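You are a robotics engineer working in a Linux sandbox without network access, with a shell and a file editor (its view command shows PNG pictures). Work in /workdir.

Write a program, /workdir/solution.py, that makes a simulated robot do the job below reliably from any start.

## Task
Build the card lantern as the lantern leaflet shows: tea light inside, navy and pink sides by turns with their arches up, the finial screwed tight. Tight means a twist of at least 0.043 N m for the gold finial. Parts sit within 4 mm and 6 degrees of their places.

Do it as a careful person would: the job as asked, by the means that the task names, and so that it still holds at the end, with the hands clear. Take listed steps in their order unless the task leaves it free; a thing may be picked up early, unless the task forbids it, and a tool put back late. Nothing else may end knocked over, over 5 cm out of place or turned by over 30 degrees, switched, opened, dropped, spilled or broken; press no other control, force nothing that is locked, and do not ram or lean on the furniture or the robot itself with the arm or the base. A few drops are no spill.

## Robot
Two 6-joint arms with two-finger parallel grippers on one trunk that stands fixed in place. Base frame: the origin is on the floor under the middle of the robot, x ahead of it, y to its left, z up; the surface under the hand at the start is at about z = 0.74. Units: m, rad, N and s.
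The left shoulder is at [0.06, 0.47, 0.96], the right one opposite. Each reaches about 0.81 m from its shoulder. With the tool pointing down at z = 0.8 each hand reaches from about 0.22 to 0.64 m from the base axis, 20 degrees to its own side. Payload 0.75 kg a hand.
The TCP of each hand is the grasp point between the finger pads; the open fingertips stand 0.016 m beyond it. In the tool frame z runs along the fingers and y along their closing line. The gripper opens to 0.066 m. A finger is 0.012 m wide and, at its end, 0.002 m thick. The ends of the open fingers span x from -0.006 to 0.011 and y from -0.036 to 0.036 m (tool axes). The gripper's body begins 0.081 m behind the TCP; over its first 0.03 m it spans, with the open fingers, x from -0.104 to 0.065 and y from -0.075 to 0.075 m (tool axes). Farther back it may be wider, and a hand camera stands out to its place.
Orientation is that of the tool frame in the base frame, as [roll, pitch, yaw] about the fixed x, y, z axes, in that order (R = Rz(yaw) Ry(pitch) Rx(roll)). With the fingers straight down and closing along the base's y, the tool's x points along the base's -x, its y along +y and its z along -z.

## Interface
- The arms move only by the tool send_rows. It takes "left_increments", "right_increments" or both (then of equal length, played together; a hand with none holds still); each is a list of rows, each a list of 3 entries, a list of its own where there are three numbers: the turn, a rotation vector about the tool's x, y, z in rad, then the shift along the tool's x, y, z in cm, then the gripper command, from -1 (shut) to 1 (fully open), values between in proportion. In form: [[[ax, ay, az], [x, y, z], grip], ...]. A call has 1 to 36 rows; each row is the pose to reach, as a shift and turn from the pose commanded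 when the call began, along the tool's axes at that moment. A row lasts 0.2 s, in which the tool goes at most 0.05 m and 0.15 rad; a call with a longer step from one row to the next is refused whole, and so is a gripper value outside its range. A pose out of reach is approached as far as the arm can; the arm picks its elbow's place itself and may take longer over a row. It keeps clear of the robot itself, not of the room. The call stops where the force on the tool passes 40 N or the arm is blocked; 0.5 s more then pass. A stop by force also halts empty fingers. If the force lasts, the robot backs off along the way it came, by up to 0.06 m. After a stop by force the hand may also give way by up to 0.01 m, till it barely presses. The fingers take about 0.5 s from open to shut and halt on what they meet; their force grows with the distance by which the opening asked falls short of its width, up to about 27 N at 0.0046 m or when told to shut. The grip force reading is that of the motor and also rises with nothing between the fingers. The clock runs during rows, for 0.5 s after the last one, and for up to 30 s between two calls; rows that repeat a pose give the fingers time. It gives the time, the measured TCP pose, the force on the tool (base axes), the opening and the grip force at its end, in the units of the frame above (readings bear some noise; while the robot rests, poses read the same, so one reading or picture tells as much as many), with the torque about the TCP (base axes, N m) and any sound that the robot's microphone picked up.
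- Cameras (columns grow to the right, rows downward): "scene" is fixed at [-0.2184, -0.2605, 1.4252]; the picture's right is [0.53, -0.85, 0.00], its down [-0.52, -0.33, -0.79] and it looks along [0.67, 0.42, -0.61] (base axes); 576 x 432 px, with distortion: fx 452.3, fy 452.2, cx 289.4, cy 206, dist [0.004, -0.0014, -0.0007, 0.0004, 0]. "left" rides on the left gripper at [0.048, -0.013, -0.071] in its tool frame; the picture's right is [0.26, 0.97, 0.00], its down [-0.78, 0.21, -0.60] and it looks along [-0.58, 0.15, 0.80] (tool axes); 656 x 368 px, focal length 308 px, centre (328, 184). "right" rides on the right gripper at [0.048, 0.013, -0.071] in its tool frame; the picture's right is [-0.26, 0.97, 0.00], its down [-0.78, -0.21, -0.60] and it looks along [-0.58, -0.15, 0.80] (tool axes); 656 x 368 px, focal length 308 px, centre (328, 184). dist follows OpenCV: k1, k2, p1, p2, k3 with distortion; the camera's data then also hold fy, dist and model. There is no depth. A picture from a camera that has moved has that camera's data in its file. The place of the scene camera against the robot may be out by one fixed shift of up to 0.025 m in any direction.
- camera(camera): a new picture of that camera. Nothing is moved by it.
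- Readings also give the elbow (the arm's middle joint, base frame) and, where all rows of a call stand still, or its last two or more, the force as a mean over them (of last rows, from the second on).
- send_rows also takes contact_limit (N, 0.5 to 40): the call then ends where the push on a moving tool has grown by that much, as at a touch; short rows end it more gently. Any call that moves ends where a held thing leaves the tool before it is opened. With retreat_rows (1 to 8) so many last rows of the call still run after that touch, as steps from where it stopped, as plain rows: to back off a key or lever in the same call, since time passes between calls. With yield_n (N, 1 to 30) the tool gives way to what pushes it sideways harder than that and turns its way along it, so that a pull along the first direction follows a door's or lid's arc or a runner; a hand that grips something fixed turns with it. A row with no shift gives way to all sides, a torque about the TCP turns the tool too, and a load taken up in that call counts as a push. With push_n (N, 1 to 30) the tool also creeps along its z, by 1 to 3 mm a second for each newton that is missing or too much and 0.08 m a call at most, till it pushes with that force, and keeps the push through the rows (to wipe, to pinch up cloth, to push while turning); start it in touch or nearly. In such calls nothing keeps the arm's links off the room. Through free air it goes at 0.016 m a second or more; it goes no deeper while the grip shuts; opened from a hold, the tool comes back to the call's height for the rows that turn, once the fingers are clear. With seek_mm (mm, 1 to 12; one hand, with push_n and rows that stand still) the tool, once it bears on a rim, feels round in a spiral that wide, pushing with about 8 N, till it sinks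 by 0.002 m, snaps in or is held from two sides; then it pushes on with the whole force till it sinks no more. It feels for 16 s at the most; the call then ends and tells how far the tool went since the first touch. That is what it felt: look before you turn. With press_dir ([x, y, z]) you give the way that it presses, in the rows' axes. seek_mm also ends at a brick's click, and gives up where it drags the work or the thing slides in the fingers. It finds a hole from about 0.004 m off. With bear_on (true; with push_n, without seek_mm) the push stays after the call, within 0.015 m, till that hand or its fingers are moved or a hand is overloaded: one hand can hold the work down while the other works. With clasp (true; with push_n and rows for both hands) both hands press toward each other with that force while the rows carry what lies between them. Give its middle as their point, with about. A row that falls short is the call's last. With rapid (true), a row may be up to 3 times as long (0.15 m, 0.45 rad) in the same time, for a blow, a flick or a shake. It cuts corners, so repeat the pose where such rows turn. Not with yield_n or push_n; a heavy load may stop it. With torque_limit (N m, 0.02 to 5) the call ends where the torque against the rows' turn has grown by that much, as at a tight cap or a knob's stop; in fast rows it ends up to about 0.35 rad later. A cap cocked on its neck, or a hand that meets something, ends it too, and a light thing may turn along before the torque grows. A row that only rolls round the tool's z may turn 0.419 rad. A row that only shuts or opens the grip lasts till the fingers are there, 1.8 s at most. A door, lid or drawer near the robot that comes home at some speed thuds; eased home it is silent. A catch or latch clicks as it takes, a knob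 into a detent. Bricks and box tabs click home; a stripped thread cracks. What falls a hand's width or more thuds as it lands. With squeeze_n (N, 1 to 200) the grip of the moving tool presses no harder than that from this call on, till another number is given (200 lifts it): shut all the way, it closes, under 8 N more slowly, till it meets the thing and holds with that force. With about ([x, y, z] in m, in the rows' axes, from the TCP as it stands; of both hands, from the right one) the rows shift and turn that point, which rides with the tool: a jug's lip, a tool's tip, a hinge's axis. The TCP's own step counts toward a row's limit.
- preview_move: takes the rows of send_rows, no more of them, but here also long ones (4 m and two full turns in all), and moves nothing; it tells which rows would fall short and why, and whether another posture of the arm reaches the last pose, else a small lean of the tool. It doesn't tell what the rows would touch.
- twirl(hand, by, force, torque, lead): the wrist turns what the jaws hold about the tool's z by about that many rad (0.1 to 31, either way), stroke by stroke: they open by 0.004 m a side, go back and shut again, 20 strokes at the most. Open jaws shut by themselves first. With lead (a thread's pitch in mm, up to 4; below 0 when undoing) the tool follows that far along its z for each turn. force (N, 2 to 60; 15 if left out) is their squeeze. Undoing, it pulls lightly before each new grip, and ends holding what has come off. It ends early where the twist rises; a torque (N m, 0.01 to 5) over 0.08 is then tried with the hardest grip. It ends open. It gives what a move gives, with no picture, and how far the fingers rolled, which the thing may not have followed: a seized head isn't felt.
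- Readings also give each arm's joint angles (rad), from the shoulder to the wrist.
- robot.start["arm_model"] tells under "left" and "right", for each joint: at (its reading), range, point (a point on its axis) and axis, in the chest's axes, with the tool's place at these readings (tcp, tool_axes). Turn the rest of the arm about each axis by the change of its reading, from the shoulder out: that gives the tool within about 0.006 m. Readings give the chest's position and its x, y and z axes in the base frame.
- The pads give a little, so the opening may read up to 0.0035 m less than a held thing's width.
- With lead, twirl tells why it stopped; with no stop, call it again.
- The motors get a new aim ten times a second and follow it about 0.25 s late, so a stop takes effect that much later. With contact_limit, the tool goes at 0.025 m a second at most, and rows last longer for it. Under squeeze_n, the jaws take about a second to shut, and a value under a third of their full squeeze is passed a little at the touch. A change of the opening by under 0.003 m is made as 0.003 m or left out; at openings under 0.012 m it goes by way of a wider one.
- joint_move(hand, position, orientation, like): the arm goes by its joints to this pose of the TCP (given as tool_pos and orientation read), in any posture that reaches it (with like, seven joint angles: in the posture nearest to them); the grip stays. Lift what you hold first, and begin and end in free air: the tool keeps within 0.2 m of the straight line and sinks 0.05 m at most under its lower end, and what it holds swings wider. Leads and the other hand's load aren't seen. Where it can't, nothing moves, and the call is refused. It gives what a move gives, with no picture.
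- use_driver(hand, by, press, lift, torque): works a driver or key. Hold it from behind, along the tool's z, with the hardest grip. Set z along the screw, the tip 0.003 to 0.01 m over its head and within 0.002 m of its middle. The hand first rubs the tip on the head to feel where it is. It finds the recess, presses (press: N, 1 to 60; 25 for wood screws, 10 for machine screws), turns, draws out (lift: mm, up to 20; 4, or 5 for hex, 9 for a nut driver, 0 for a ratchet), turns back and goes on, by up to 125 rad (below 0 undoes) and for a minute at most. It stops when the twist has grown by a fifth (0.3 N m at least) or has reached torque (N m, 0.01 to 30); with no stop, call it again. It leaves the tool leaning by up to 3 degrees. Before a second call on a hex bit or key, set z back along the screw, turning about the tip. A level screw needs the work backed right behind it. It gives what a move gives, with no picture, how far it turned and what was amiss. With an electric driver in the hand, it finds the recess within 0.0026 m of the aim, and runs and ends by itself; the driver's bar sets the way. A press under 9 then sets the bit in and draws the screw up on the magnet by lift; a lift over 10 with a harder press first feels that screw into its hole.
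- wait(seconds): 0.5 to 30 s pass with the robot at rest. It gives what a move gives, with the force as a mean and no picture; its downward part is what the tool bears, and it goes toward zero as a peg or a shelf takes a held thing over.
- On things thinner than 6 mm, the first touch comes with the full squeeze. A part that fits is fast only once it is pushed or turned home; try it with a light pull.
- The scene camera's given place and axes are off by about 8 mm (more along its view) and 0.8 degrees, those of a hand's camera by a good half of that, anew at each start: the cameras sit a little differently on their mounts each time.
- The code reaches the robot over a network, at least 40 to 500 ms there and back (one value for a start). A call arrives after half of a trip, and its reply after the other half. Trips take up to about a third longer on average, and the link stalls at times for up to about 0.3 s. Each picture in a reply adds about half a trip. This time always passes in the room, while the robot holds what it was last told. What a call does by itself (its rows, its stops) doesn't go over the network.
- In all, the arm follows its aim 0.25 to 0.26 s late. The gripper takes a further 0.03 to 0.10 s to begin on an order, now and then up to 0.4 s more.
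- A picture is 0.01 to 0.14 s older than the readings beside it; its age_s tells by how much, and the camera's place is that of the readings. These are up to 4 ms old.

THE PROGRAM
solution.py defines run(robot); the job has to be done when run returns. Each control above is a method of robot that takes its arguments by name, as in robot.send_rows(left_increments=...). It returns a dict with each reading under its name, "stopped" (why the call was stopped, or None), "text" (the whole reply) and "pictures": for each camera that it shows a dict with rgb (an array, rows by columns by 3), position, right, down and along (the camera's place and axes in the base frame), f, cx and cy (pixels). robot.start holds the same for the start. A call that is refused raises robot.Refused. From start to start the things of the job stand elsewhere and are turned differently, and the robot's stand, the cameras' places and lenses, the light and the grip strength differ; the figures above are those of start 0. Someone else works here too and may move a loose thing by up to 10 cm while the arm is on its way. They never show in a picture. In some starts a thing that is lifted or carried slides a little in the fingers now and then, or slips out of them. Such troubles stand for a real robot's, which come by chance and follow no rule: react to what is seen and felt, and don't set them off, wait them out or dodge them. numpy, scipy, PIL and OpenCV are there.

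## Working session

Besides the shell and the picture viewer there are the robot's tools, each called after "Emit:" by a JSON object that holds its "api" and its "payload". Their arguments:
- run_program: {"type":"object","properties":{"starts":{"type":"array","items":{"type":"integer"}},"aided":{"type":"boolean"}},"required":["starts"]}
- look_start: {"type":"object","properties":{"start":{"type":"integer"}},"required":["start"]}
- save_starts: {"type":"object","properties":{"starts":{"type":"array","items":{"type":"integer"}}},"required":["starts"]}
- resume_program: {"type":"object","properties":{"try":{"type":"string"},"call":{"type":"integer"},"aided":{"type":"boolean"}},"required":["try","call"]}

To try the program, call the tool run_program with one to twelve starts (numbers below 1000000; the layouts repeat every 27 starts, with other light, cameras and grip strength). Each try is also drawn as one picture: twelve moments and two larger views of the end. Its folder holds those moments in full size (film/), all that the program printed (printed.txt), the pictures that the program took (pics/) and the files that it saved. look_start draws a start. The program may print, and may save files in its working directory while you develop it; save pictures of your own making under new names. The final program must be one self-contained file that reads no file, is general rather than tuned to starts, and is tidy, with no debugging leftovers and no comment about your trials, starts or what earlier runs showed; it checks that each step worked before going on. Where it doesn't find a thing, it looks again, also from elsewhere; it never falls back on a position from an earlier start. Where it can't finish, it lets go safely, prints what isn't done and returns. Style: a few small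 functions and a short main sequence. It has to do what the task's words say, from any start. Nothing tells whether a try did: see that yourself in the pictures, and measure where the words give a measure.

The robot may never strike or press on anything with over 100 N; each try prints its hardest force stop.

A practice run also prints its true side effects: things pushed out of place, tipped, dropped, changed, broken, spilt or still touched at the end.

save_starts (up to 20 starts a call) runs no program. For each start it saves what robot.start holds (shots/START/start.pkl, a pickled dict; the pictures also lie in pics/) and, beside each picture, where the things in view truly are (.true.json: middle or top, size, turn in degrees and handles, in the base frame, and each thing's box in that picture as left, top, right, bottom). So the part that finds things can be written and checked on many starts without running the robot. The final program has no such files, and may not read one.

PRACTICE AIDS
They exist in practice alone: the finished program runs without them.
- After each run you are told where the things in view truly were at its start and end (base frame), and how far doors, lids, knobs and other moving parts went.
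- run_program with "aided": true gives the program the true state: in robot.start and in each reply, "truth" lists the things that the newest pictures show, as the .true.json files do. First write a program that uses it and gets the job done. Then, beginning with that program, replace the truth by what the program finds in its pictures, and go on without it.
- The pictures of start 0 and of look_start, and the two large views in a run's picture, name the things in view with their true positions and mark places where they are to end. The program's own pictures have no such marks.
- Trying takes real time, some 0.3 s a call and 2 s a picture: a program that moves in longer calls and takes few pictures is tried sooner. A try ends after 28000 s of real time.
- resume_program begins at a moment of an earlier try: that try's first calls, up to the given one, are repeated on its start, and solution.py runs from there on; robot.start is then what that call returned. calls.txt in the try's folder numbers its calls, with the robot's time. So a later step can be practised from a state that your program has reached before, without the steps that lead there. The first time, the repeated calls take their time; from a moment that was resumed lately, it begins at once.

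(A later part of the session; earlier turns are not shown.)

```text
truly, at the start (base frame, m): grooved post middle [0.518, 0.271, 0.81], turned -60.0 degrees; grooved post middle [0.518, 0.323, 0.81], turned -60.0 degrees; grooved post middle [0.518, 0.375, 0.81], turned -60.0 degrees; grooved post middle [0.576, 0.271, 0.81], turned -60.0 degrees; grooved post middle [0.576, 0.323, 0.81], turned -60.0 degrees; grooved post middle [0.576, 0.375, 0.81], turned -60.0 degrees; navy star side middle [0.514, -0.02, 0.8], turned -90.0 degrees; pink flower side middle [0.514, -0.096, 0.8], turned -90.0 degrees; navy star side middle [0.514, -0.172, 0.8], turned -90.0 degrees; pink flower side middle [0.58, -0.02, 0.8], turned -90.0 degrees; navy star side middle [0.58, -0.096, 0.8], turned -90.0 degrees; pink flower side middle [0.58, -0.172, 0.8], turned -90.0 degrees; battery tea light middle [0.382, 0.145, 0.768], turned -69.0 degrees; crown ring middle [0.385, 0.315, 0.762], turned -90.0 degrees; lantern roof middle [0.35, -0.1, 0.78], turned 57.0 degrees; gold finial middle [0.377, 0.081, 0.761], turned -99.0 degrees
truly, at the end (base frame, m): grooved post middle [0.544, 0.084, 0.814], turned -159.0 degrees; grooved post middle [0.495, 0.066, 0.814], turned -99.0 degrees; grooved post middle [0.455, 0.097, 0.814], turned -159.0 degrees; grooved post middle [0.461, 0.149, 0.814], turned -99.0 degrees; navy star side middle [0.458, 0.122, 0.818], turned -99.0 degrees; navy star side middle [0.518, 0.074, 0.818], turned -159.0 degrees; pink flower side middle [0.474, 0.08, 0.818], turned -39.0 degrees; crown ring middle [0.502, 0.116, 0.871], turned -99.0 degrees; lantern roof middle [0.502, 0.116, 0.899], turned 79.0 degrees; gold finial middle [0.502, 0.116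, 0.932], turned -86.0 degrees; lantern project board middle [0.457, 0.11, 0.754], turned -90.0 degrees; lantern plinth middle [0.502, 0.116, 0.759], turned -98.0 degrees
                                                                                                                                                                                                                                                                                                                                                                                                                                                                                                                                                                                                                                                                                                                                                                                                                                                                                                                                                                                                                                                                                                                                                                                                                                                                                                                                                                                                                                                                                                                                                                                                                                                                                                                                                                                                                                                                                                                                                                                                                                                                                                                                                                                                                                                                                                                     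                                                                                                                                                                                                                                                              
[524 1138s] END

start 22: the program ran to its end; ended at 1084 s after 511 calls; force stops 0; side effects: none; picture: runs/040_start22/film.png
truly, at the start (base frame, m): grooved post middle [0.518, 0.072, 0.81], turned -60.0 degrees; grooved post middle [0.518, 0.124, 0.81], turned -60.0 degrees; grooved post middle [0.518, 0.176, 0.81], turned -60.0 degrees; grooved post middle [0.576, 0.072, 0.81], turned -60.0 degrees; grooved post middle [0.576, 0.124, 0.81], turned -60.0 degrees; grooved post middle [0.576, 0.176, 0.81], turned -60.0 degrees; navy star side middle [0.514, -0.22, 0.8], turned -90.0 degrees; pink flower side middle [0.514, -0.296, 0.8], turned -90.0 degrees; navy star side middle [0.514, -0.372, 0.8], turned -90.0 degrees; pink flower side middle [0.58, -0.22, 0.8], turned -90.0 degrees; navy star side middle [0.58, -0.296, 0.8], turned -90.0 degrees; pink flower side middle [0.58, -0.372, 0.8], turned -90.0 degrees; battery tea light middle [0.379, -0.043, 0.768], turned -78.0 degrees; crown ring middle [0.385, 0.115, 0.762], turned -90.0 degrees; lantern roof middle [0.339, -0.329, 0.78], turned -78.0 degrees; gold finial middle [0.376, -0.176, 0.761], turned 159.0 degrees
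truly, at the end (base frame, m): grooved post middle [0.495, -0.137, 0.814], turned -101.0 degrees; grooved post middle [0.555, -0.071, 0.815], turned -102.0 degrees; grooved post middle [0.467, -0.052, 0.814], turned -102.0 degrees; grooved post middle [0.515, -0.036, 0.814], turned -42.0 degrees; grooved post middle [0.455, -0.103, 0.814], turned -43.0 degrees; navy star side middle [0.461, -0.079, 0.818], turned -102.0 degrees; pink flower side middle [0.475, -0.121, 0.818], turned 138.0 degrees; navy star side middle [0.535, -0.054, 0.818], turned -42.0 degrees; pink flower side middle [0.491, -0.045, 0.818], turned -161.0 degrees; crown ring middle [0.506, -0.088, 0.871], turned -102.0 degrees; lantern roof middle [0.505, -0.088, 0.899], turned -164.0 degrees; gold finial middle [0.505, -0.088, 0.932], turned -119.0 degrees; lantern plinth middle [0.505, -0.088, 0.759], turned -102.0 degrees; lantern project board middle [0.457, -0.09, 0.754], turned -90.0 degrees
                                                                                                                                                                                                                                                                                                                                                                                                                                                                                                                                                                                                                                                                                                                                                                                                                                                                                                                                                                                                                                                                                                                                                                                                                                                                                                                                                                                                                                                                      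                                                                                                                                                                                                                                                                                                                                                                                                                                                                                                                                                                                                                                                                                                                                                                                                                                                                                                                                                                                                                                                                                                             
[511 1084s] END
```

```bash
cd /workdir; ls; ls runs | tail -20; wc -l src/*.py; for s in 1 2 4 5 6 7 9 10 13 17 19 22; do echo "== $s"; grep -cE "Once" runs/040_start$s/printed.txt; grep -E "Once|Stopped|built|not done" runs/040_start$s/printed.txt | cut -c1-200; done
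```

```text
dev
mk.py
pics
runs
shots
solution.py
src
start0
037_start0
038_start0
039_start1
039_start13
039_start17
039_start2
039_start3
039_start9
040_start1
040_start10
040_start13
040_start17
040_start19
040_start2
040_start22
040_start4
040_start5
040_start6
040_start7
040_start9
  186 src/1_geometry.py
  154 src/2_parts.py
  340 src/3_vision.py
  152 src/4_arm.py
  145 src/5_plan.py
  248 src/6_hands.py
  314 src/7_steps.py
  117 src/8_main.py
 1656 total
== 1
2
Once more, since the right arm stopped: stopped in row 4 (right hand): the force on the tool passed its limit at 40 N (the readings are from after the stop); the commanded pose is now the measured one
Once more, since the crown ring does not sit at its place.
The lantern is built.
== 2
0
The lantern is built.
== 4
2
Once more, since the navy side does not go into its grooves.
Once more, since the crown ring does not go home.
The lantern is built.
== 5
0
The lantern is built.
== 6
1
Once more, since the crown ring does not go home.
The lantern is built.
== 7
0
The lantern is built.
== 9
0
The lantern is built.
== 10
1
Once more, since the pink side does not go into its grooves.
The lantern is built.
== 13
1
Once more, since the navy side does not go into its grooves.
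The lantern is built.
== 17
0
The lantern is built.
== 19
0
The lantern is built.
== 22
0
The lantern is built.
```

```bash
cd /workdir; cat src/1_geometry.py src/2_parts.py
```

```text
"""Builds the card lantern with two arms.

Both hand cameras match edge models of the parts, and one Kalman filter keeps
the poses of all things together with the errors of the arms and cameras.
Lengths are in mm, poses are 4 x 4 matrices.
"""
from itertools import product

import cv2
import numpy as np
from scipy.ndimage import gaussian_filter1d
from scipy.spatial.transform import Rotation

EYE = np.eye(4)
DEG = np.pi / 180
RNG = np.random.default_rng(0)


class Trouble(Exception):
    """A step did not work."""


# ---------------------------------------------------------------- geometry

def shift(x=0., y=0., z=0.):
    return np.array([[1, 0, 0, x], [0, 1, 0, y], [0, 0, 1, z], [0, 0, 0, 1.]])


def rx(a):
    c, s = np.cos(a), np.sin(a)
    return np.array([[1, 0, 0, 0], [0, c, -s, 0], [0, s, c, 0], [0, 0, 0, 1]])


def ry(a):
    c, s = np.cos(a), np.sin(a)
    return np.array([[c, 0, s, 0], [0, 1, 0, 0], [-s, 0, c, 0], [0, 0, 0, 1]])


def rz(a):
    c, s = np.cos(a), np.sin(a)
    return np.array([[c, -s, 0, 0], [s, c, 0, 0], [0, 0, 1, 0], [0, 0, 0, 1]])


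def frame(axes, origin):
    u, _, v = np.linalg.svd(axes)
    T = shift(*origin)
    T[:3, :3] = u @ v
    return T


def inv(T):
    out = shift(*(-T[:3, 3] @ T[:3, :3]))
    out[:3, :3] = T[:3, :3].T
    return out


def apply(T, points):
    return np.asarray(points) @ T[:3, :3].T + T[:3, 3]


def twist(v):
    """The pose for a shift v[:3] and a rotation vector v[3:]."""
    T = shift(*v[:3])
    T[:3, :3] = cv2.Rodrigues(np.array(v[3:], float))[0]
    return T


def untwist(T):
    return np.concatenate([T[:3, 3], Rotation.from_matrix(T[:3, :3]).as_rotvec()])


def norm(v):
    return np.linalg.norm(v, axis=-1)


def unit(v):
    return v / (norm(v)[..., None] + 1e-12)


def heading(v):
    return np.arctan2(v[1], v[0]) / DEG


def lever(points):
    """How points move with a small twist: an array of 3 x 6 matrices."""
    axes = np.broadcast_to(np.eye(3), (len(points), 3, 3))
    return np.concatenate([axes, np.cross(axes, points[:, None]).swapaxes(1, 2)], 2)


def ngon(radius, n, phase=0.):
    a = phase * DEG + 2 * np.pi * np.arange(n) / n
    return radius * np.c_[np.cos(a), np.sin(a)]


def hexagon(radius):
    return ngon(radius, 6, 30)


def rect(x0, x1, y0, y1):
    return np.array([[x0, y0], [x1, y0], [x1, y1], [x0, y1]], float)


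def trigon(face, corner):
    """A triangle with cut corners, by the distances of its faces and corner flats."""
    half = (corner - face / 2) / np.sin(60 * DEG)
    return np.vstack([[[face, -half], [face, half]] @ rz(120 * DEG * k)[:2, :2].T for k in range(3)])


class Shape:
    """Edges to find in pictures, and convex solids that hide things or are in the way.

    An edge holds its two ends, the normals of its two faces, whether it shows
    only as an outline, and its slack: how far the real edge may lie off it.
    The solids have points on their edges and core points, which show the colour.
    """

    def __init__(self, colour=None):
        self.colour, self.edges, self.solids = colour, np.zeros((0, 14)), []
        self.points, self.core = np.zeros((0, 3)), np.zeros((0, 3))

    def add(self, a, b, n1, n2, smooth, slack):
        one = np.ones((len(a), 1))
        self.edges = np.r_[self.edges, np.c_[a, b, n1 * one, n2 * one, smooth * one[:, 0], slack * one]]

    def lines(self, corners, T, slack, closed=True):
        """Lines on the face that lies in the x-y plane of T."""
        a = apply(T, np.c_[corners, np.zeros(len(corners))])
        ends = (a, np.roll(a, -1, 0)) if closed else (a[::2], a[1::2])
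        self.add(*ends, T[:3, 2], T[:3, 2], False, slack)
        return self

    def loft(self, sections, T=EYE, slack=None, skip=(), solid=True):
        """A body through sections (outline, height); without slack it has no edges to find."""
        rings = [apply(T, np.c_[p, np.full(len(p), z)]) for p, z in sections]
        ends = [np.roll(r, -1, 0) for r in rings]
        sides = [unit(np.cross(ends[k] - rings[k] + ends[k + 1] - rings[k + 1], rings[k + 1] - rings[k]))
                 for k in range(len(rings) - 1)]
        up = np.tile(T[:3, 2], (len(rings[0]), 1))
        faces = [-up, *sides, up]
        around = [(rings[k], ends[k], faces[k], faces[k + 1]) for k in range(len(rings))]
        along = [(rings[k], rings[k + 1], np.roll(n, 1, 0), n) for k, n in enumerate(sides)]
        for k, (a, b, n1, n2) in enumerate(around + along):
            if slack is not None and k not in skip:
                self.add(a, b, n1, n2, (n1 * n2).sum(1) > 0.9, slack)
            if solid and (k < len(rings) or len(a) < 12):
                steps = np.linspace(0, 1, int(norm(b - a).max() / 6) + 2)[:-1, None, None]
                points = (a + steps * (b - a)).reshape(-1, 3)
                self.points = np.r_[self.points, points]
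                self.core = np.r_[self.core, 0.85 * points[::3] + 0.15 * np.vstack(rings).mean(0)]
        if solid:
            n, p = np.vstack([*sides, -up[0], up[0]]), np.vstack([*rings[:-1], rings[0][0], rings[-1][0]])
            self.solids.append(np.c_[n, -(n * p).sum(1)])
        return self

    def prism(self, outline, z0, z1, T=EYE, slack=None, **kw):
        return self.loft([(outline, z0), (outline, z1)], T, slack, **kw)


class Bulk:
    """The solids of several shapes at their poses."""

    def __init__(self, placed):
        solids = [s @ back for shape, T in placed for back in [inv(T)] for s in shape.solids]
        self.planes = np.vstack(solids).astype('f')
        self.starts = np.cumsum([0] + [len(s) for s in solids[:-1]])
        self.points = np.vstack([apply(T, shape.points) for shape, T in placed])

    def heights(self, points):
        return self.planes[:, :3] @ points.T.astype('f') + self.planes[:, 3:]

    def distance(self, points):
        return np.maximum.reduceat(self.heights(points), self.starts).min(0)

    def gap(self, other):
        def near(a, b):
            close = ((a.points > b.points.min(0) - 40) & (a.points < b.points.max(0) + 40)).all(1)
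            return b.distance(a.points[close]).min(initial=40)
        return min(near(self, other), near(other, self))

    def hides(self, points, eye):
        a, b = self.heights(eye[None]) + 0.3, self.heights(points) + 0.3
        t = a / (a - b + np.float32(1e-9))
        enter = np.maximum.reduceat(np.where(a > 0, np.where(b > 0, 2, t), 0), self.starts)
        leave = np.minimum.reduceat(np.where((a <= 0) & (b > 0), t, 1), self.starts)
        return ((0 < enter) & (enter < leave)).any(0)


# ------------------------------------------------- the kit and the robot's body

GREEN, WOOD, WHITE, NAVY, PINK, GOLD, BLACK = range(7)
PALETTE = np.array([[0, 0, 0], [.32, -.14, .2], [.23, .05, .2], [.13, .55, -.7], [.6, .16, -.4], [.4, -.6, -.35],
                    [.2, .08, -1.2]])
MAT_HEIGHT, PLINTH_TOP, POST_LENGTH, CARD_HEIGHT, BOSS_TOP, STUD_TOP = 750., 18., 121., 100., 52.5, 60.
SOCKETS = [rz((30 + 60 * k) * DEG) @ shift(52) for k in range(6)]
RECESS, CROWN = shift(z=13), shift(z=PLINTH_TOP + CARD_HEIGHT)
SIDES = [rz(60 * k * DEG) @ shift(45.03, 0, PLINTH_TOP) for k in range(6)]
STAND = [shift(x, y) @ rz(np.pi) for x in (17, 75) for y in (160, 212, 264)]
RACK = [shift(x, y) for x in (13, 79) for y in (-130, -206, -282)]
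RING_REST = shift(-117, 205, 9)
MAT = rect(-215, 125, -317, 317)


def plinth_shape():
    s = Shape(WOOD).prism(hexagon(70), 0, PLINTH_TOP, slack=0.05, skip=[0])
    for T in SOCKETS:
        s.lines(trigon(5.8, 8.8), T @ shift(z=PLINTH_TOP), 0.05)
    return s.lines(ngon(19.6, 32), shift(z=PLINTH_TOP), 0.1)


def board_shape():
    """The board with all that is fixed on it; its origin is under the plinth's middle."""
    s = Shape().prism(rect(-1, 93.2, 142, 282), 0, 18, slack=0.2, skip=[0])
    for T in RACK:
        s.prism(rect(-8.5, 8.5, -19, 19), 0, 16, T)
    for y in (-330, 317):
        s.prism(rect(-215, 125, y, y + 13), 0, 14)
    return s.lines([[125, -300], [125, 300], [-215, -300], [-215, 300]], EYE, 1., closed=False)


def post_shape():
    s = Shape().prism(trigon(5.5, 8.5), 0, POST_LENGTH, slack=0.05)
    for k in range(3):
        s.lines([[z, y] for y in (-1.2, 1.2) for z in (0, -POST_LENGTH)],
                rz(120 * DEG * k) @ shift(5.5) @ ry(90 * DEG), 0.1, closed=False)
    return s


def card_shape():
    s = Shape().prism(rect(-1, 1, -23, 23), 0, CARD_HEIGHT, slack=0.05)
    s.edges[:, 12] = True
    window = np.r_[[[-15, 11], [15, 11]], ngon(15, 16)[:9] + [0, 72]]
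    for face in (90, 270):
        s.lines(window, rz(face * DEG) @ rx(90 * DEG) @ shift(z=0.8), 0.15)
    return s


def ring_shape():
    s = Shape(WOOD).prism(hexagon(68), 0, 7, slack=0.05, solid=False).lines(hexagon(34), shift(z=7), 0.05)
    for k, T in enumerate(SOCKETS):
        s.lines(trigon(6.07, 9.07), T @ shift(z=7), 0.05)
        s.prism(np.array([[29.4, -17], [58.9, -34], [58.9, 34], [29.4, 17]]), 0, 7, rz(60 * DEG * k))
    return s


def roof_shape():
    s = Shape(NAVY).loft([(hexagon(70.8), 6.9), (hexagon(70.8), 8.8), (hexagon(14.9), 38.7)], slack=0.15, skip=[2, 3, 4])
    s.prism(hexagon(14.9), 38.7, BOSS_TOP, slack=0.1).prism(ngon(2.9, 12), BOSS_TOP, STUD_TOP, slack=0.2)
    for k in range(6):
        s.lines([[x, y] for y in (-1, 1) for x in (2, 61)], rz((30 + 60 * k) * DEG) @ shift(14.9, 0, 39) @ ry(28.1 * DEG),
                0.3, closed=False)
    return s.prism(hexagon(33), 0, 6.9)


def tea_light_shape():
    return Shape(WHITE).prism(ngon(18.5, 32), 0, 17.5, slack=0.2).prism(ngon(4, 6), 17.5, 36)


def finial_shape():
    profile = (9.2, 3.6), (11, 7.5), (11, 14.3), (9.05, 19.2), (4.8, 21.3), (0.5, 22.1)
    s = Shape(GOLD).loft([(ngon(r, 20), z) for r, z in profile], slack=0.15, skip=[5])
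    return s.prism(ngon(7.8, 20), 0, 3.6, slack=0.15, skip=[1])


def finger_shape(side):
    base, knee, tip = [(rect(x0, x1, *sorted([0, thick * side])), z)
                       for x0, x1, thick, z in ((-27, 27, 28, -80), (-20, 21, 24, -40), (-1.7, 8.7, 2, 16))]
    return Shape().loft([base, knee]).loft([knee, tip])


def tips_shape():
    s = Shape()
    for side in (1, -1):
        s.loft([(rect(-11.6, 15.2, *sorted([35.5 * side, 46.9 * side])), -15),
                (rect(-1.5, 8.5, *sorted([33 * side, 34.6 * side])), 16)], slack=0.4, skip=[0])
    s.edges[:, 12] = True
    return s


BOARD, PLINTH, POST, CARD, RING = board_shape(), plinth_shape(), post_shape(), card_shape(), ring_shape()
ROOF, TEA_LIGHT, FINIAL = roof_shape(), tea_light_shape(), finial_shape()
ROOM = Shape().prism(rect(-260, 400, -600, 700), -60, 0).loft(
    [(rect(185, 400, -500, 600), 0), (rect(260, 400, -500, 600), 350)])
ROOM.points = ROOM.points[:1]

FINGERS, OPEN_TIPS = {1: finger_shape(1), -1: finger_shape(-1)}, tips_shape()
PALM = Shape().prism(rect(-22, 22, -75, 75), -108, -75).prism(rect(-30, 24, -28, 28), -225, -80)
PALM.prism(rect(-104, -25, -32, 32), -137, -92).prism(rect(20, 65, -25, 25), -97, -74)
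LINK = Shape().prism(rect(-30, 30, -35, 35), -20, 300)
HAND_CAMERA = {side: frame([[.25573 * s, -.77551, -.57722], [.96675, .20508 * s, .15277 * s], [0, -.59709, .80217]],
                           [48.12, -12.72 * s, -70.74]) for side, s in (('left', 1), ('right', -1))}


def hand_parts(tool, opening):
    return [(PALM, tool), *[(finger, tool @ shift(y=side * opening / 2)) for side, finger in FINGERS.items()]]


class Chain:
    """The kinematics of one arm."""

    LOW = np.array([-3., -1.8, 0.35, -3., -1.8, -3.])
    HIGH = np.array([3., 1.21, 3., 3., 2.15, 3.])
    SOFTNESS = np.array([7, 7, 4, 30, 9, 50])
    ELBOW, FOREARM, HAND = np.array([59.55, 0, 300]), 300., 199.7

    def __init__(self, shoulder):
        self.shoulder = shoulder

    def links(self, q):
        upper = shift(*self.shoulder) @ rz(q[0]) @ ry(q[1])
        fore = upper @ shift(*self.ELBOW) @ ry(q[2])
        return upper, fore, fore @ shift(z=self.FOREARM) @ rz(q[3]) @ ry(q[4]) @ rz(q[5]) @ shift(z=self.HAND)

    def tool(self, q):
        return self.links(q)[2]

    def solve(self, T, near):
        """The joint angles for a tool pose that are nearest to `near`, or None."""
        w = T[:3, 3] - self.HAND * T[:3, 2] - self.shoulder
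        a, b, lean = norm(self.ELBOW), self.FOREARM, np.arctan2(self.ELBOW[0], self.ELBOW[2])
        cos = (w @ w - a * a - b * b) / (2 * a * b)
        if cos > 1:
            return None
        bend, pan = np.arccos(max(cos, -1)), np.arctan2(w[1], w[0])
        rise = np.arctan2(np.hypot(w[0], w[1]), w[2]) - np.arctan2(b * np.sin(bend), a + b * np.cos(bend))
        M = (rz(pan) @ ry(rise + bend)).T @ T
        q = np.array([pan, rise - lean, bend + lean, np.arctan2(M[1, 2], M[0, 2]),
                      np.arccos(np.clip(M[2, 2], -1, 1)), np.arctan2(M[2, 1], -M[2, 0])])
        both = (np.array([q, q * [1, 1, 1, 1, -1, 1] + [0, 0, 0, np.pi, 0, np.pi]]) + np.pi) % (2 * np.pi) - np.pi
        return both[np.abs(both - near).sum(1).argmin()]

    def sag(self, q):
        """How far gravity pulls each joint off its command."""
        elbow = (self.ELBOW[0] * np.cos(q[1]) + self.ELBOW[2] * np.sin(q[1])) / 1000
        s, c = np.sin(q[1] + q[2]), np.cos(q[1] + q[2])
        hand = s * np.cos(q[4]) + c * np.cos(q[3]) * np.sin(q[4])
        fore = 3.31 * s + 0.74 * hand
        roll = -0.74 * s * np.sin(q[3]) * np.sin(q[4])
        pitch = 0.74 * (c * np.sin(q[4]) + s * np.cos(q[3]) * np.cos(q[4]))
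        return np.array([0, 3.05 * (fore + 19.1 * elbow), 1.75 * fore, 20 * roll, 2 + 4 * pitch, 0]) / 1000
```

```bash
cd /workdir; cat src/3_vision.py
```

```text
# ------------------------------------------------------------------ estimation

class World:
    """A Kalman filter over the poses of the things and the errors of the arms and cameras."""

    def __init__(self):
        self.x, self.P = np.zeros(0), np.zeros((0, 0))
        self.things, self.arms, self.board, self.plinth, self.plan = [], [], None, None, None

    def states(self, sigmas):
        index = len(self.x) + np.arange(len(sigmas))
        self.x, self.P = np.pad(self.x, (0, len(index))), np.pad(self.P, (0, len(index)))
        self.loosen(index, sigmas)
        return index

    def loosen(self, index, sigmas, keep=0.):
        """Forgets all but the share `keep` of these states and adds the doubt `sigmas`."""
        self.P = self.P.copy()
        self.x[index] *= keep
        self.P[index] *= keep
        self.P[:, index] *= keep
        self.P[index, index] += np.square(sigmas)

    def relative(self, a, b):
        """The pose of b in a, and how it changes with the states."""
        A, B = a.pose(self.x), b.pose(self.x)
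        T, J = inv(A) @ B, np.zeros((6, len(self.x)))
        in_a, in_b = set(a.depends()), set(b.depends())
        for i in in_a | in_b:
            x = self.x.copy()
            x[i] += 1e-5
            D = inv(T) @ inv(a.pose(x) if i in in_a else A) @ (b.pose(x) if i in in_b else B) / 1e-5
            J[:, i] = *D[:3, 3], D[2, 1], D[0, 2], D[1, 0]
        return T, J

    def covariance(self, a, b):
        J = self.relative(a, b)[1]
        return J @ self.P @ J.T

    def gain(self, J, H, P):
        return P @ J.T @ np.linalg.inv(np.eye(6) + H @ J @ P @ J.T)

    def fuse(self, a, b, seen, H, pull):
        """Takes in a pose of b in a, with the curvature H and the slope `pull` of its likelihood."""
        prior = self.x
        for _ in range(3):
            T, J = self.relative(a, b)
            K = self.gain(J, H, self.P)
            self.x = prior + K @ (pull + H @ (untwist(inv(T) @ seen) + J @ (self.x - prior)))
        self.P = self.P - K @ H @ J @ self.P
        self.P = (self.P + self.P.T) / 2

    def named(self, name, parent=None):
        return [t for t in self.things if t.name == name and parent in (None, t.parent)]

    def placed(self, without=()):
        return [(t.shape, t.pose()) for t in self.things if t not in without and (t.parent or t is self.board)]


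def doubt(mm, degrees):
    return np.r_[np.broadcast_to(mm, 3), np.broadcast_to(degrees, 3) * DEG]


class Node:
    """A frame with an uncertain pose in its parent's frame."""

    def __init__(self, world, parent, rest, sigmas):
        self.world, self.parent, self.rest, self.index = world, parent, rest, world.states(sigmas)

    def depends(self):
        return [*self.index, *(self.parent.depends() if self.parent else [])]

    def local(self, x=None):
        return self.rest @ twist((self.world.x if x is None else x)[self.index])

    def pose(self, x=None):
        return (self.parent.pose(x) if self.parent else EYE) @ self.local(x)

    def attach(self, parent, rest, sigmas):
        self.parent, self.rest = parent, rest
        self.world.loosen(self.index, sigmas)


class Thing(Node):
    """A part of the kit. It has no parent while its place is not known."""

    def __init__(self, world, name, shape, parent=None, rest=EYE, sigmas=np.zeros(6)):
        super().__init__(world, parent, rest, sigmas)
        self.name, self.shape = name, shape
        world.things.append(self)

    def leeway(self):
        """The states by which it can slide, in the fingers or on the board, and how far."""
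        if self.parent is self.world.board:
            return self.index, doubt([7, 7, 0], [0, 0, 6])
        return next(((arm.pads.index, doubt([5, 0.2, 5], [1, 6, 1])) for arm in self.world.arms if arm.held is self), None)

    def turn(self, R):
        """Turns the thing's frame by one of its symmetries."""
        world, A = self.world, np.kron(np.eye(2), R[:3, :3].T)
        self.rest, world.x[self.index] = self.rest @ R, A @ world.x[self.index]
        world.P[self.index] = A @ world.P[self.index]
        world.P[:, self.index] = world.P[:, self.index] @ A.T


class Lens:
    """Projects the edges of shapes into a camera's picture."""

    def __init__(self, focal, centre, size):
        self.focal, self.centre, self.size = focal, np.array(centre) - 0.5, np.array(size)

    def project(self, points):
        return self.focal * points[..., :2] / np.maximum(points[..., 2:], 1) + self.centre

    def samples(self, shape, T, step=3.):
        """Points on the edges that face the camera: (edge, point, pixel, normal in the picture)."""
        a, b, n1, n2 = np.split(shape.edges[:, :12], 4, 1)
        view = inv(T)[:3, 3] - (a + b) / 2
        front1, front2 = (view * n1).sum(1) > 0, (view * n2).sum(1) > 0
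        A, B = apply(T, a), apply(T, b)
        length = np.clip(norm(self.project(A) - self.project(B)), 1e-3, 600)
        shown = np.where(shape.edges[:, 12] > 0, front1 != front2, front1 | front2) & (length > 1.5)
        count = shown * np.clip((length - 3) // step, 1, 120 // step).astype(int)
        edge = np.repeat(np.arange(len(a)), count)
        rank = np.arange(len(edge)) - np.repeat(np.cumsum(count) - count, count)
        t = 0.5 + ((rank + 0.5) / count[edge] - 0.5) * np.maximum(1 - 3 / length[edge], 0)
        points = a[edge] + (b - a)[edge] * t[:, None]
        seen = apply(T, points)
        pixels = self.project(seen)
        along = unit(self.project(seen + 1e-3 * (B - A)[edge]) - pixels)
        keep = (seen[:, 2] > 20) & (pixels > 4).all(1) & (pixels < self.size - 5).all(1)
        return edge[keep], points[keep], pixels[keep], along[keep, ::-1] * [-1, 1]

    def flow(self, T, points):
        """How the pixels of points move with a small twist of their thing."""
        p = apply(T, points)
        slope = np.concatenate([np.broadcast_to(np.eye(2), (len(p), 2, 2)), -p[:, :2, None] / p[:, 2:, None]], 2)
        return self.focal / p[:, 2:, None] * slope @ T[:3, :3] @ lever(points)

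    def visible(self, shape, T, others, step=3.):
        """The samples that neither the shape itself nor `others` (in the camera's frame) hide."""
        found = self.samples(shape, T, step)
        points, eye = apply(T, found[1]), np.zeros(3)
        keep = ~Bulk([(shape, T)]).hides(points, eye)
        keep[keep] = ~others.hides(points[keep], eye)
        return [v[keep] for v in found]

    def slack(self, shape, T, edge, points):
        """How many pixels the real edges may lie off these samples."""
        return shape.edges[edge, 13] * self.focal / apply(T, points)[:, 2]

    def weights(self, shape, T, edge, points, pixels, normals):
        """The weight of each sample: none where edges crowd, and little for each of many on one edge."""
        apart = pixels[:, None] - pixels
        across, along = (apart * normals[:, None]).sum(2), (apart * normals[:, None, ::-1] * [1, -1]).sum(2)
        crowded = ((np.abs(across) < 2.2) & (np.abs(along) < 2) & (np.abs(normals @ normals.T) > 0.98)
                   & (edge[:, None] != edge)).any(1)
        bias = 0.1 ** 2 + self.slack(shape, T, edge, points) ** 2
        return np.where(crowded, 0.03, 1) / (0.2 ** 2 + bias * np.bincount(edge)[edge])


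def colours(rgb):
    """Names the colour of each pixel; the palette holds log(r / g), log(b / g) and log(g) against the mat's."""
    r, g, b = np.log(cv2.GaussianBlur(rgb, (0, 0), 0.8) + 6).transpose(2, 0, 1)
    tint, mat = np.dstack([r - g, b - g, g]), (2 * g - r - b > 0.15) & (r - b < 0.2) & (g > 4)
    tint -= np.median(tint[mat], 0) if mat.sum() > 2000 else (-0.15, -0.1, 4.9)
    return norm((tint[:, :, None] - PALETTE) * [1, 1, 0.2]).argmin(2)


class Picture:
    """One picture, in which the things' edges are found and their poses measured."""

    def __init__(self, camera, data):
        rgb, focal, centre = np.ascontiguousarray(data['rgb']), data['f'], (data['cx'], data['cy'])
        if 'dist' in data:
            given = np.array([[focal, 0, centre[0]], [0, data['fy'], centre[1]], [0, 0, 1]])
            wanted = np.array([[focal, 0, centre[0]], [0, focal, centre[1]], [0, 0, 1]])
            rgb = cv2.undistort(rgb, given, np.array(data['dist']), None, wanted)
        self.camera, self.world, self.rgb = camera, camera.world, rgb.astype('f')
        self.lens = Lens(focal, centre, rgb.shape[1::-1])
        self.linear = 200 * (self.rgb / 200) ** 2.2
        soft = cv2.GaussianBlur(self.rgb, (0, 0), 0.8)
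        gx, gy = cv2.Sobel(soft, -1, 1, 0) / 8, cv2.Sobel(soft, -1, 0, 1) / 8
        xx, xy, yy = (gx * gx).sum(2), (gx * gy).sum(2), (gy * gy).sum(2)
        strength, angle = np.sqrt(xx + yy), np.arctan2(2 * xy, xx - yy)
        strength = strength ** 2 / (strength ** 2 + 7 ** 2)
        self.oriented = np.dstack([strength * np.exp(4 * np.cos(angle - k * np.pi / 4) - 4) for k in range(8)]).astype('f')
        self.blurred, self.colours = {}, np.pad(colours(self.rgb), 1, constant_values=BLACK)

    def pixels(self, points):
        """The rows and columns of points in the padded map of colours."""
        u = np.clip(self.lens.project(apply(inv(self.camera.pose()), points)) + 1.5, 0, self.lens.size + 1).astype(int)
        return u[..., 1], u[..., 0]

    def shows(self, thing):
        """The colours where the thing should be in view."""
        points = apply(thing.pose(), thing.shape.core)
        found = self.colours[self.pixels(points)]
        return found[(found != BLACK) & ~self.others(thing).hides(apply(inv(self.camera.pose()), points), np.zeros(3))]

    def locate(self):
        """The pose of the board at which its green mat and wooden plinth fit the colours best."""
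        places = np.mgrid[0:1000:4, -800:800:4, MAT_HEIGHT:MAT_HEIGHT + 1][..., 0].transpose(1, 2, 0)
        seen, found = self.colours[self.pixels(places)], []
        for yaw in np.arange(-30, 31, 2) * DEG:
            pattern = np.full((201, 201), -1, 'f')
            for outline, value in ((MAT, 1), (hexagon(70), -1)):
                cv2.fillConvexPoly(pattern, (outline @ rz(-yaw)[:2, :2] / 4 + 100.5)[:, ::-1].astype('i'), value)
            score = cv2.filter2D((seen == GREEN).astype('f') - (seen == WOOD), -1, pattern, borderType=cv2.BORDER_CONSTANT)
            found.append((score.max(), shift(*places.reshape(-1, 3)[score.argmax()]) @ rz(yaw)))
        return max(found, key=lambda f: f[0])[1]

    def spot(self, thing):
        """Searches the mat for a patch of the thing's colour and size and measures it there; tells whether it did."""
        world, board, shape, free = self.world, self.world.board, thing.shape, self.colours.astype('uint8')
        for other, T in world.placed([thing, board]):
            cv2.fillConvexPoly(free, cv2.convexHull(np.c_[self.pixels(apply(T, other.points))[::-1]].astype('i')), BLACK)
        size = norm(shape.points[:, :2]).max()
        places = np.mgrid[-225:126:4, -310:311:4, 0:1].reshape(3, -1).T
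        core, rim = [free[self.pixels(apply(board.pose(), places[:, None] + p))]
                     for p in (shape.core[::2], np.c_[ngon(size + 5, 24), np.full(24, 8)])]
        score = (np.where(core == shape.colour, 1, -0.5 * (core != BLACK)).mean(1)
                 + 0.4 * np.where(rim == GREEN, 1, -1 * (rim == shape.colour)).mean(1))
        trace(' spot', thing.name, '%.2f' % score.max(), places[score.argmax()])
        before = thing.parent, thing.rest, world.x.copy(), world.P
        if score.max() > 0.7:
            thing.attach(board, shift(*places[score.argmax()]), doubt([4 + size / 10] * 2 + [0.2], [0.2, 0.2, 17]))
            if self.measure(thing, 0.55):
                return True
        thing.parent, thing.rest, world.x, world.P = before
        return False

    def evidence(self, pixels, normals, blur):
        """How much of an edge of the right direction lies near these pixels."""
        if blur not in self.blurred:
            near = cv2.GaussianBlur(self.oriented, (0, 0), blur)
            self.blurred[blur] = np.pad(np.sqrt(near * (0.6 + blur) / 1.6), ((1, 1), (1, 1), (0, 0)))
        way = np.round(np.arctan2(normals[:, 1], normals[:, 0]) * 8 / np.pi).astype(int) % 8
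        u = np.clip(pixels + 1.5, 0, self.lens.size + 1).astype(int)
        return self.blurred[blur][u[..., 1], u[..., 0], way]

    def offsets(self, pixels, normals, reach):
        """How far along each normal the nearest clear edge lies; nan where there is none."""
        s = np.arange(-reach - 2, reach + 2.1, 0.5)
        line = pixels[:, None] + normals[:, None] * s[:, None]
        side = normals[:, None, ::-1] * [1, -1]
        profile = sum(cv2.remap(self.linear, (line + k * side).astype('f'), None, cv2.INTER_CUBIC) for k in (-1, 0, 1)) / 3
        g = 2 * norm(gaussian_filter1d(profile, 1.2, axis=1, order=1))
        contrast = (g / np.sqrt(np.maximum(norm(profile), 4)))[:, 1:-1]
        a, b, c = g[:, :-2], g[:, 1:-1], g[:, 2:]
        at = s[1:-1] + 0.25 * np.clip((a - c) / np.minimum(a - 2 * b + c, -1e-6), -2, 2)
        score = ((b > a) & (b >= c) & (contrast > 0.3) & (np.abs(at) <= reach)) \
            * np.sqrt(np.minimum(contrast, 2)) * np.exp(-(at / reach) ** 2)
        best = score.argmax(1)[:, None]
        return np.where(score.max(1) > 0, np.take_along_axis(at, best, 1)[:, 0], np.nan)

    def search(self, shape, T, S, others):
        """Likely poses within the doubt S round T, by annealing a swarm on the edge evidence."""
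        _, points, pixels, normals = self.lens.visible(shape, T, others)
        if len(points) < 12:
            return []
        some = RNG.permutation(len(points))[:250]
        points, normals, root = points[some], normals[some], np.linalg.cholesky(S + 1e-12 * np.eye(6))
        _, spread, axes = np.linalg.svd((normals[:, None] @ self.lens.flow(T, points))[:, 0] @ root, full_matrices=False)
        spread, root = spread / np.sqrt(len(points)), root @ axes.T
        if norm(spread) < 0.7:
            return [T]
        swarm = RNG.normal(size=(1500, 6)) * 1.3
        for blur in [b for b in (8, 8, 4, 4, 2, 2) if b < 0.6 * norm(spread)] + [1, 1, 0.5]:
            moves = swarm @ root.T
            turned = points.astype('f') @ (T[:3, :3] @ Rotation.from_rotvec(moves[:, 3:]).as_matrix()).swapaxes(1, 2).astype('f')
            pixels = self.lens.project(turned + apply(T, moves[:, :3])[:, None].astype('f'))
            score = self.evidence(pixels, normals, blur).mean(1) - 0.003 * (swarm ** 2).sum(1)
            best = swarm[np.argsort(-score)[:50]]
            jitter = RNG.normal(size=(1000, 6)) * np.minimum(0.6 * blur / (spread + 1e-9), 0.5)
            swarm = np.r_[best, np.tile(best, (20, 1)) + jitter]
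        picks = [best[0]]
        for pick in [np.zeros(6), *best]:
            if len(picks) < 4 and min(norm((pick - p) * spread) for p in picks) > 1.5:
                picks.append(pick)
        return [T @ twist(root @ p) for p in picks]

    def refine(self, shape, T, expected, S, others):
        """Fits the edges closely: (share of them found, less for a far pose; pose; curvature and slope of the likelihood)."""
        stiff = np.linalg.inv(S + 1e-12 * np.eye(6))
        for reach in (3.5, 2.5, 2):
            edge, points, pixels, normals = self.lens.visible(shape, T, others)
            if len(points) < 12:
                return 0, T, None, None
            found, slack = self.offsets(pixels, normals, reach), self.lens.slack(shape, T, edge, points)
            weight = self.lens.weights(shape, T, edge, points, pixels, normals) * np.isfinite(found)
            aims = pixels + np.nan_to_num(found)[:, None] * normals
            for _ in range(3):
                miss = ((aims - self.lens.project(apply(T, points))) * normals).sum(1)
                J = (normals[:, None] @ self.lens.flow(T, points))[:, 0]
                WJ = J.T * weight / (1 + (miss / np.hypot(0.3 * reach - 0.25, slack)) ** 2)
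                step = np.linalg.solve(WJ @ J + stiff, WJ @ miss + stiff @ untwist(inv(T) @ expected))
                T = T @ twist(step)
        good = np.isfinite(found) * np.exp(-(miss / np.hypot(0.8, slack / 2)) ** 2)
        off = untwist(inv(expected) @ T)
        return good.mean() - 0.002 * off @ stiff @ off, T, WJ @ J, WJ @ (miss - J @ step)

    def others(self, thing):
        placed = self.world.placed([thing]) + [part for arm in self.world.arms for part in arm.parts()]
        back = inv(self.camera.pose())
        return Bulk([(shape, back @ T) for shape, T in placed])

    def fit(self, node, shape, others):
        T, J = self.world.relative(self.camera, node)
        S = J @ self.world.P @ J.T
        fits = [self.refine(shape, start, T, S, others) for start in self.search(shape, T, S, others)]
        share, *fit = max(fits, key=lambda f: f[0], default=[0])
        trace('fit', self, node, share, T, S, fit)
        return share, fit

    def fingertips(self):
        """Measures by the open fingertips how the camera sits on its hand."""
        share, fit = self.fit(self.camera.parent, OPEN_TIPS, Bulk([(LINK, shift(z=-1000))]))
        if share > 0.65:
            self.world.fuse(self.camera, self.camera.parent, *fit)

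    def measure(self, thing, least=0.5):
        """Measures the thing's pose, which may also have slid unnoticed; tells whether it was seen."""
        if thing.parent is None and thing is not self.world.board:
            return False
        world, others = self.world, self.others(thing)
        share, fit = self.fit(thing, thing.shape, others)
        if 0 < share < 0.75 and thing.leeway():
            before = world.P
            world.loosen(*thing.leeway(), 1)
            wider = self.fit(thing, thing.shape, others)
            if wider[0] > max(share + 0.1, least + 0.1):
                share, fit = wider
            else:
                world.P = before
        if share >= least:
            world.fuse(self.camera, thing, *fit)
        return share >= least
```

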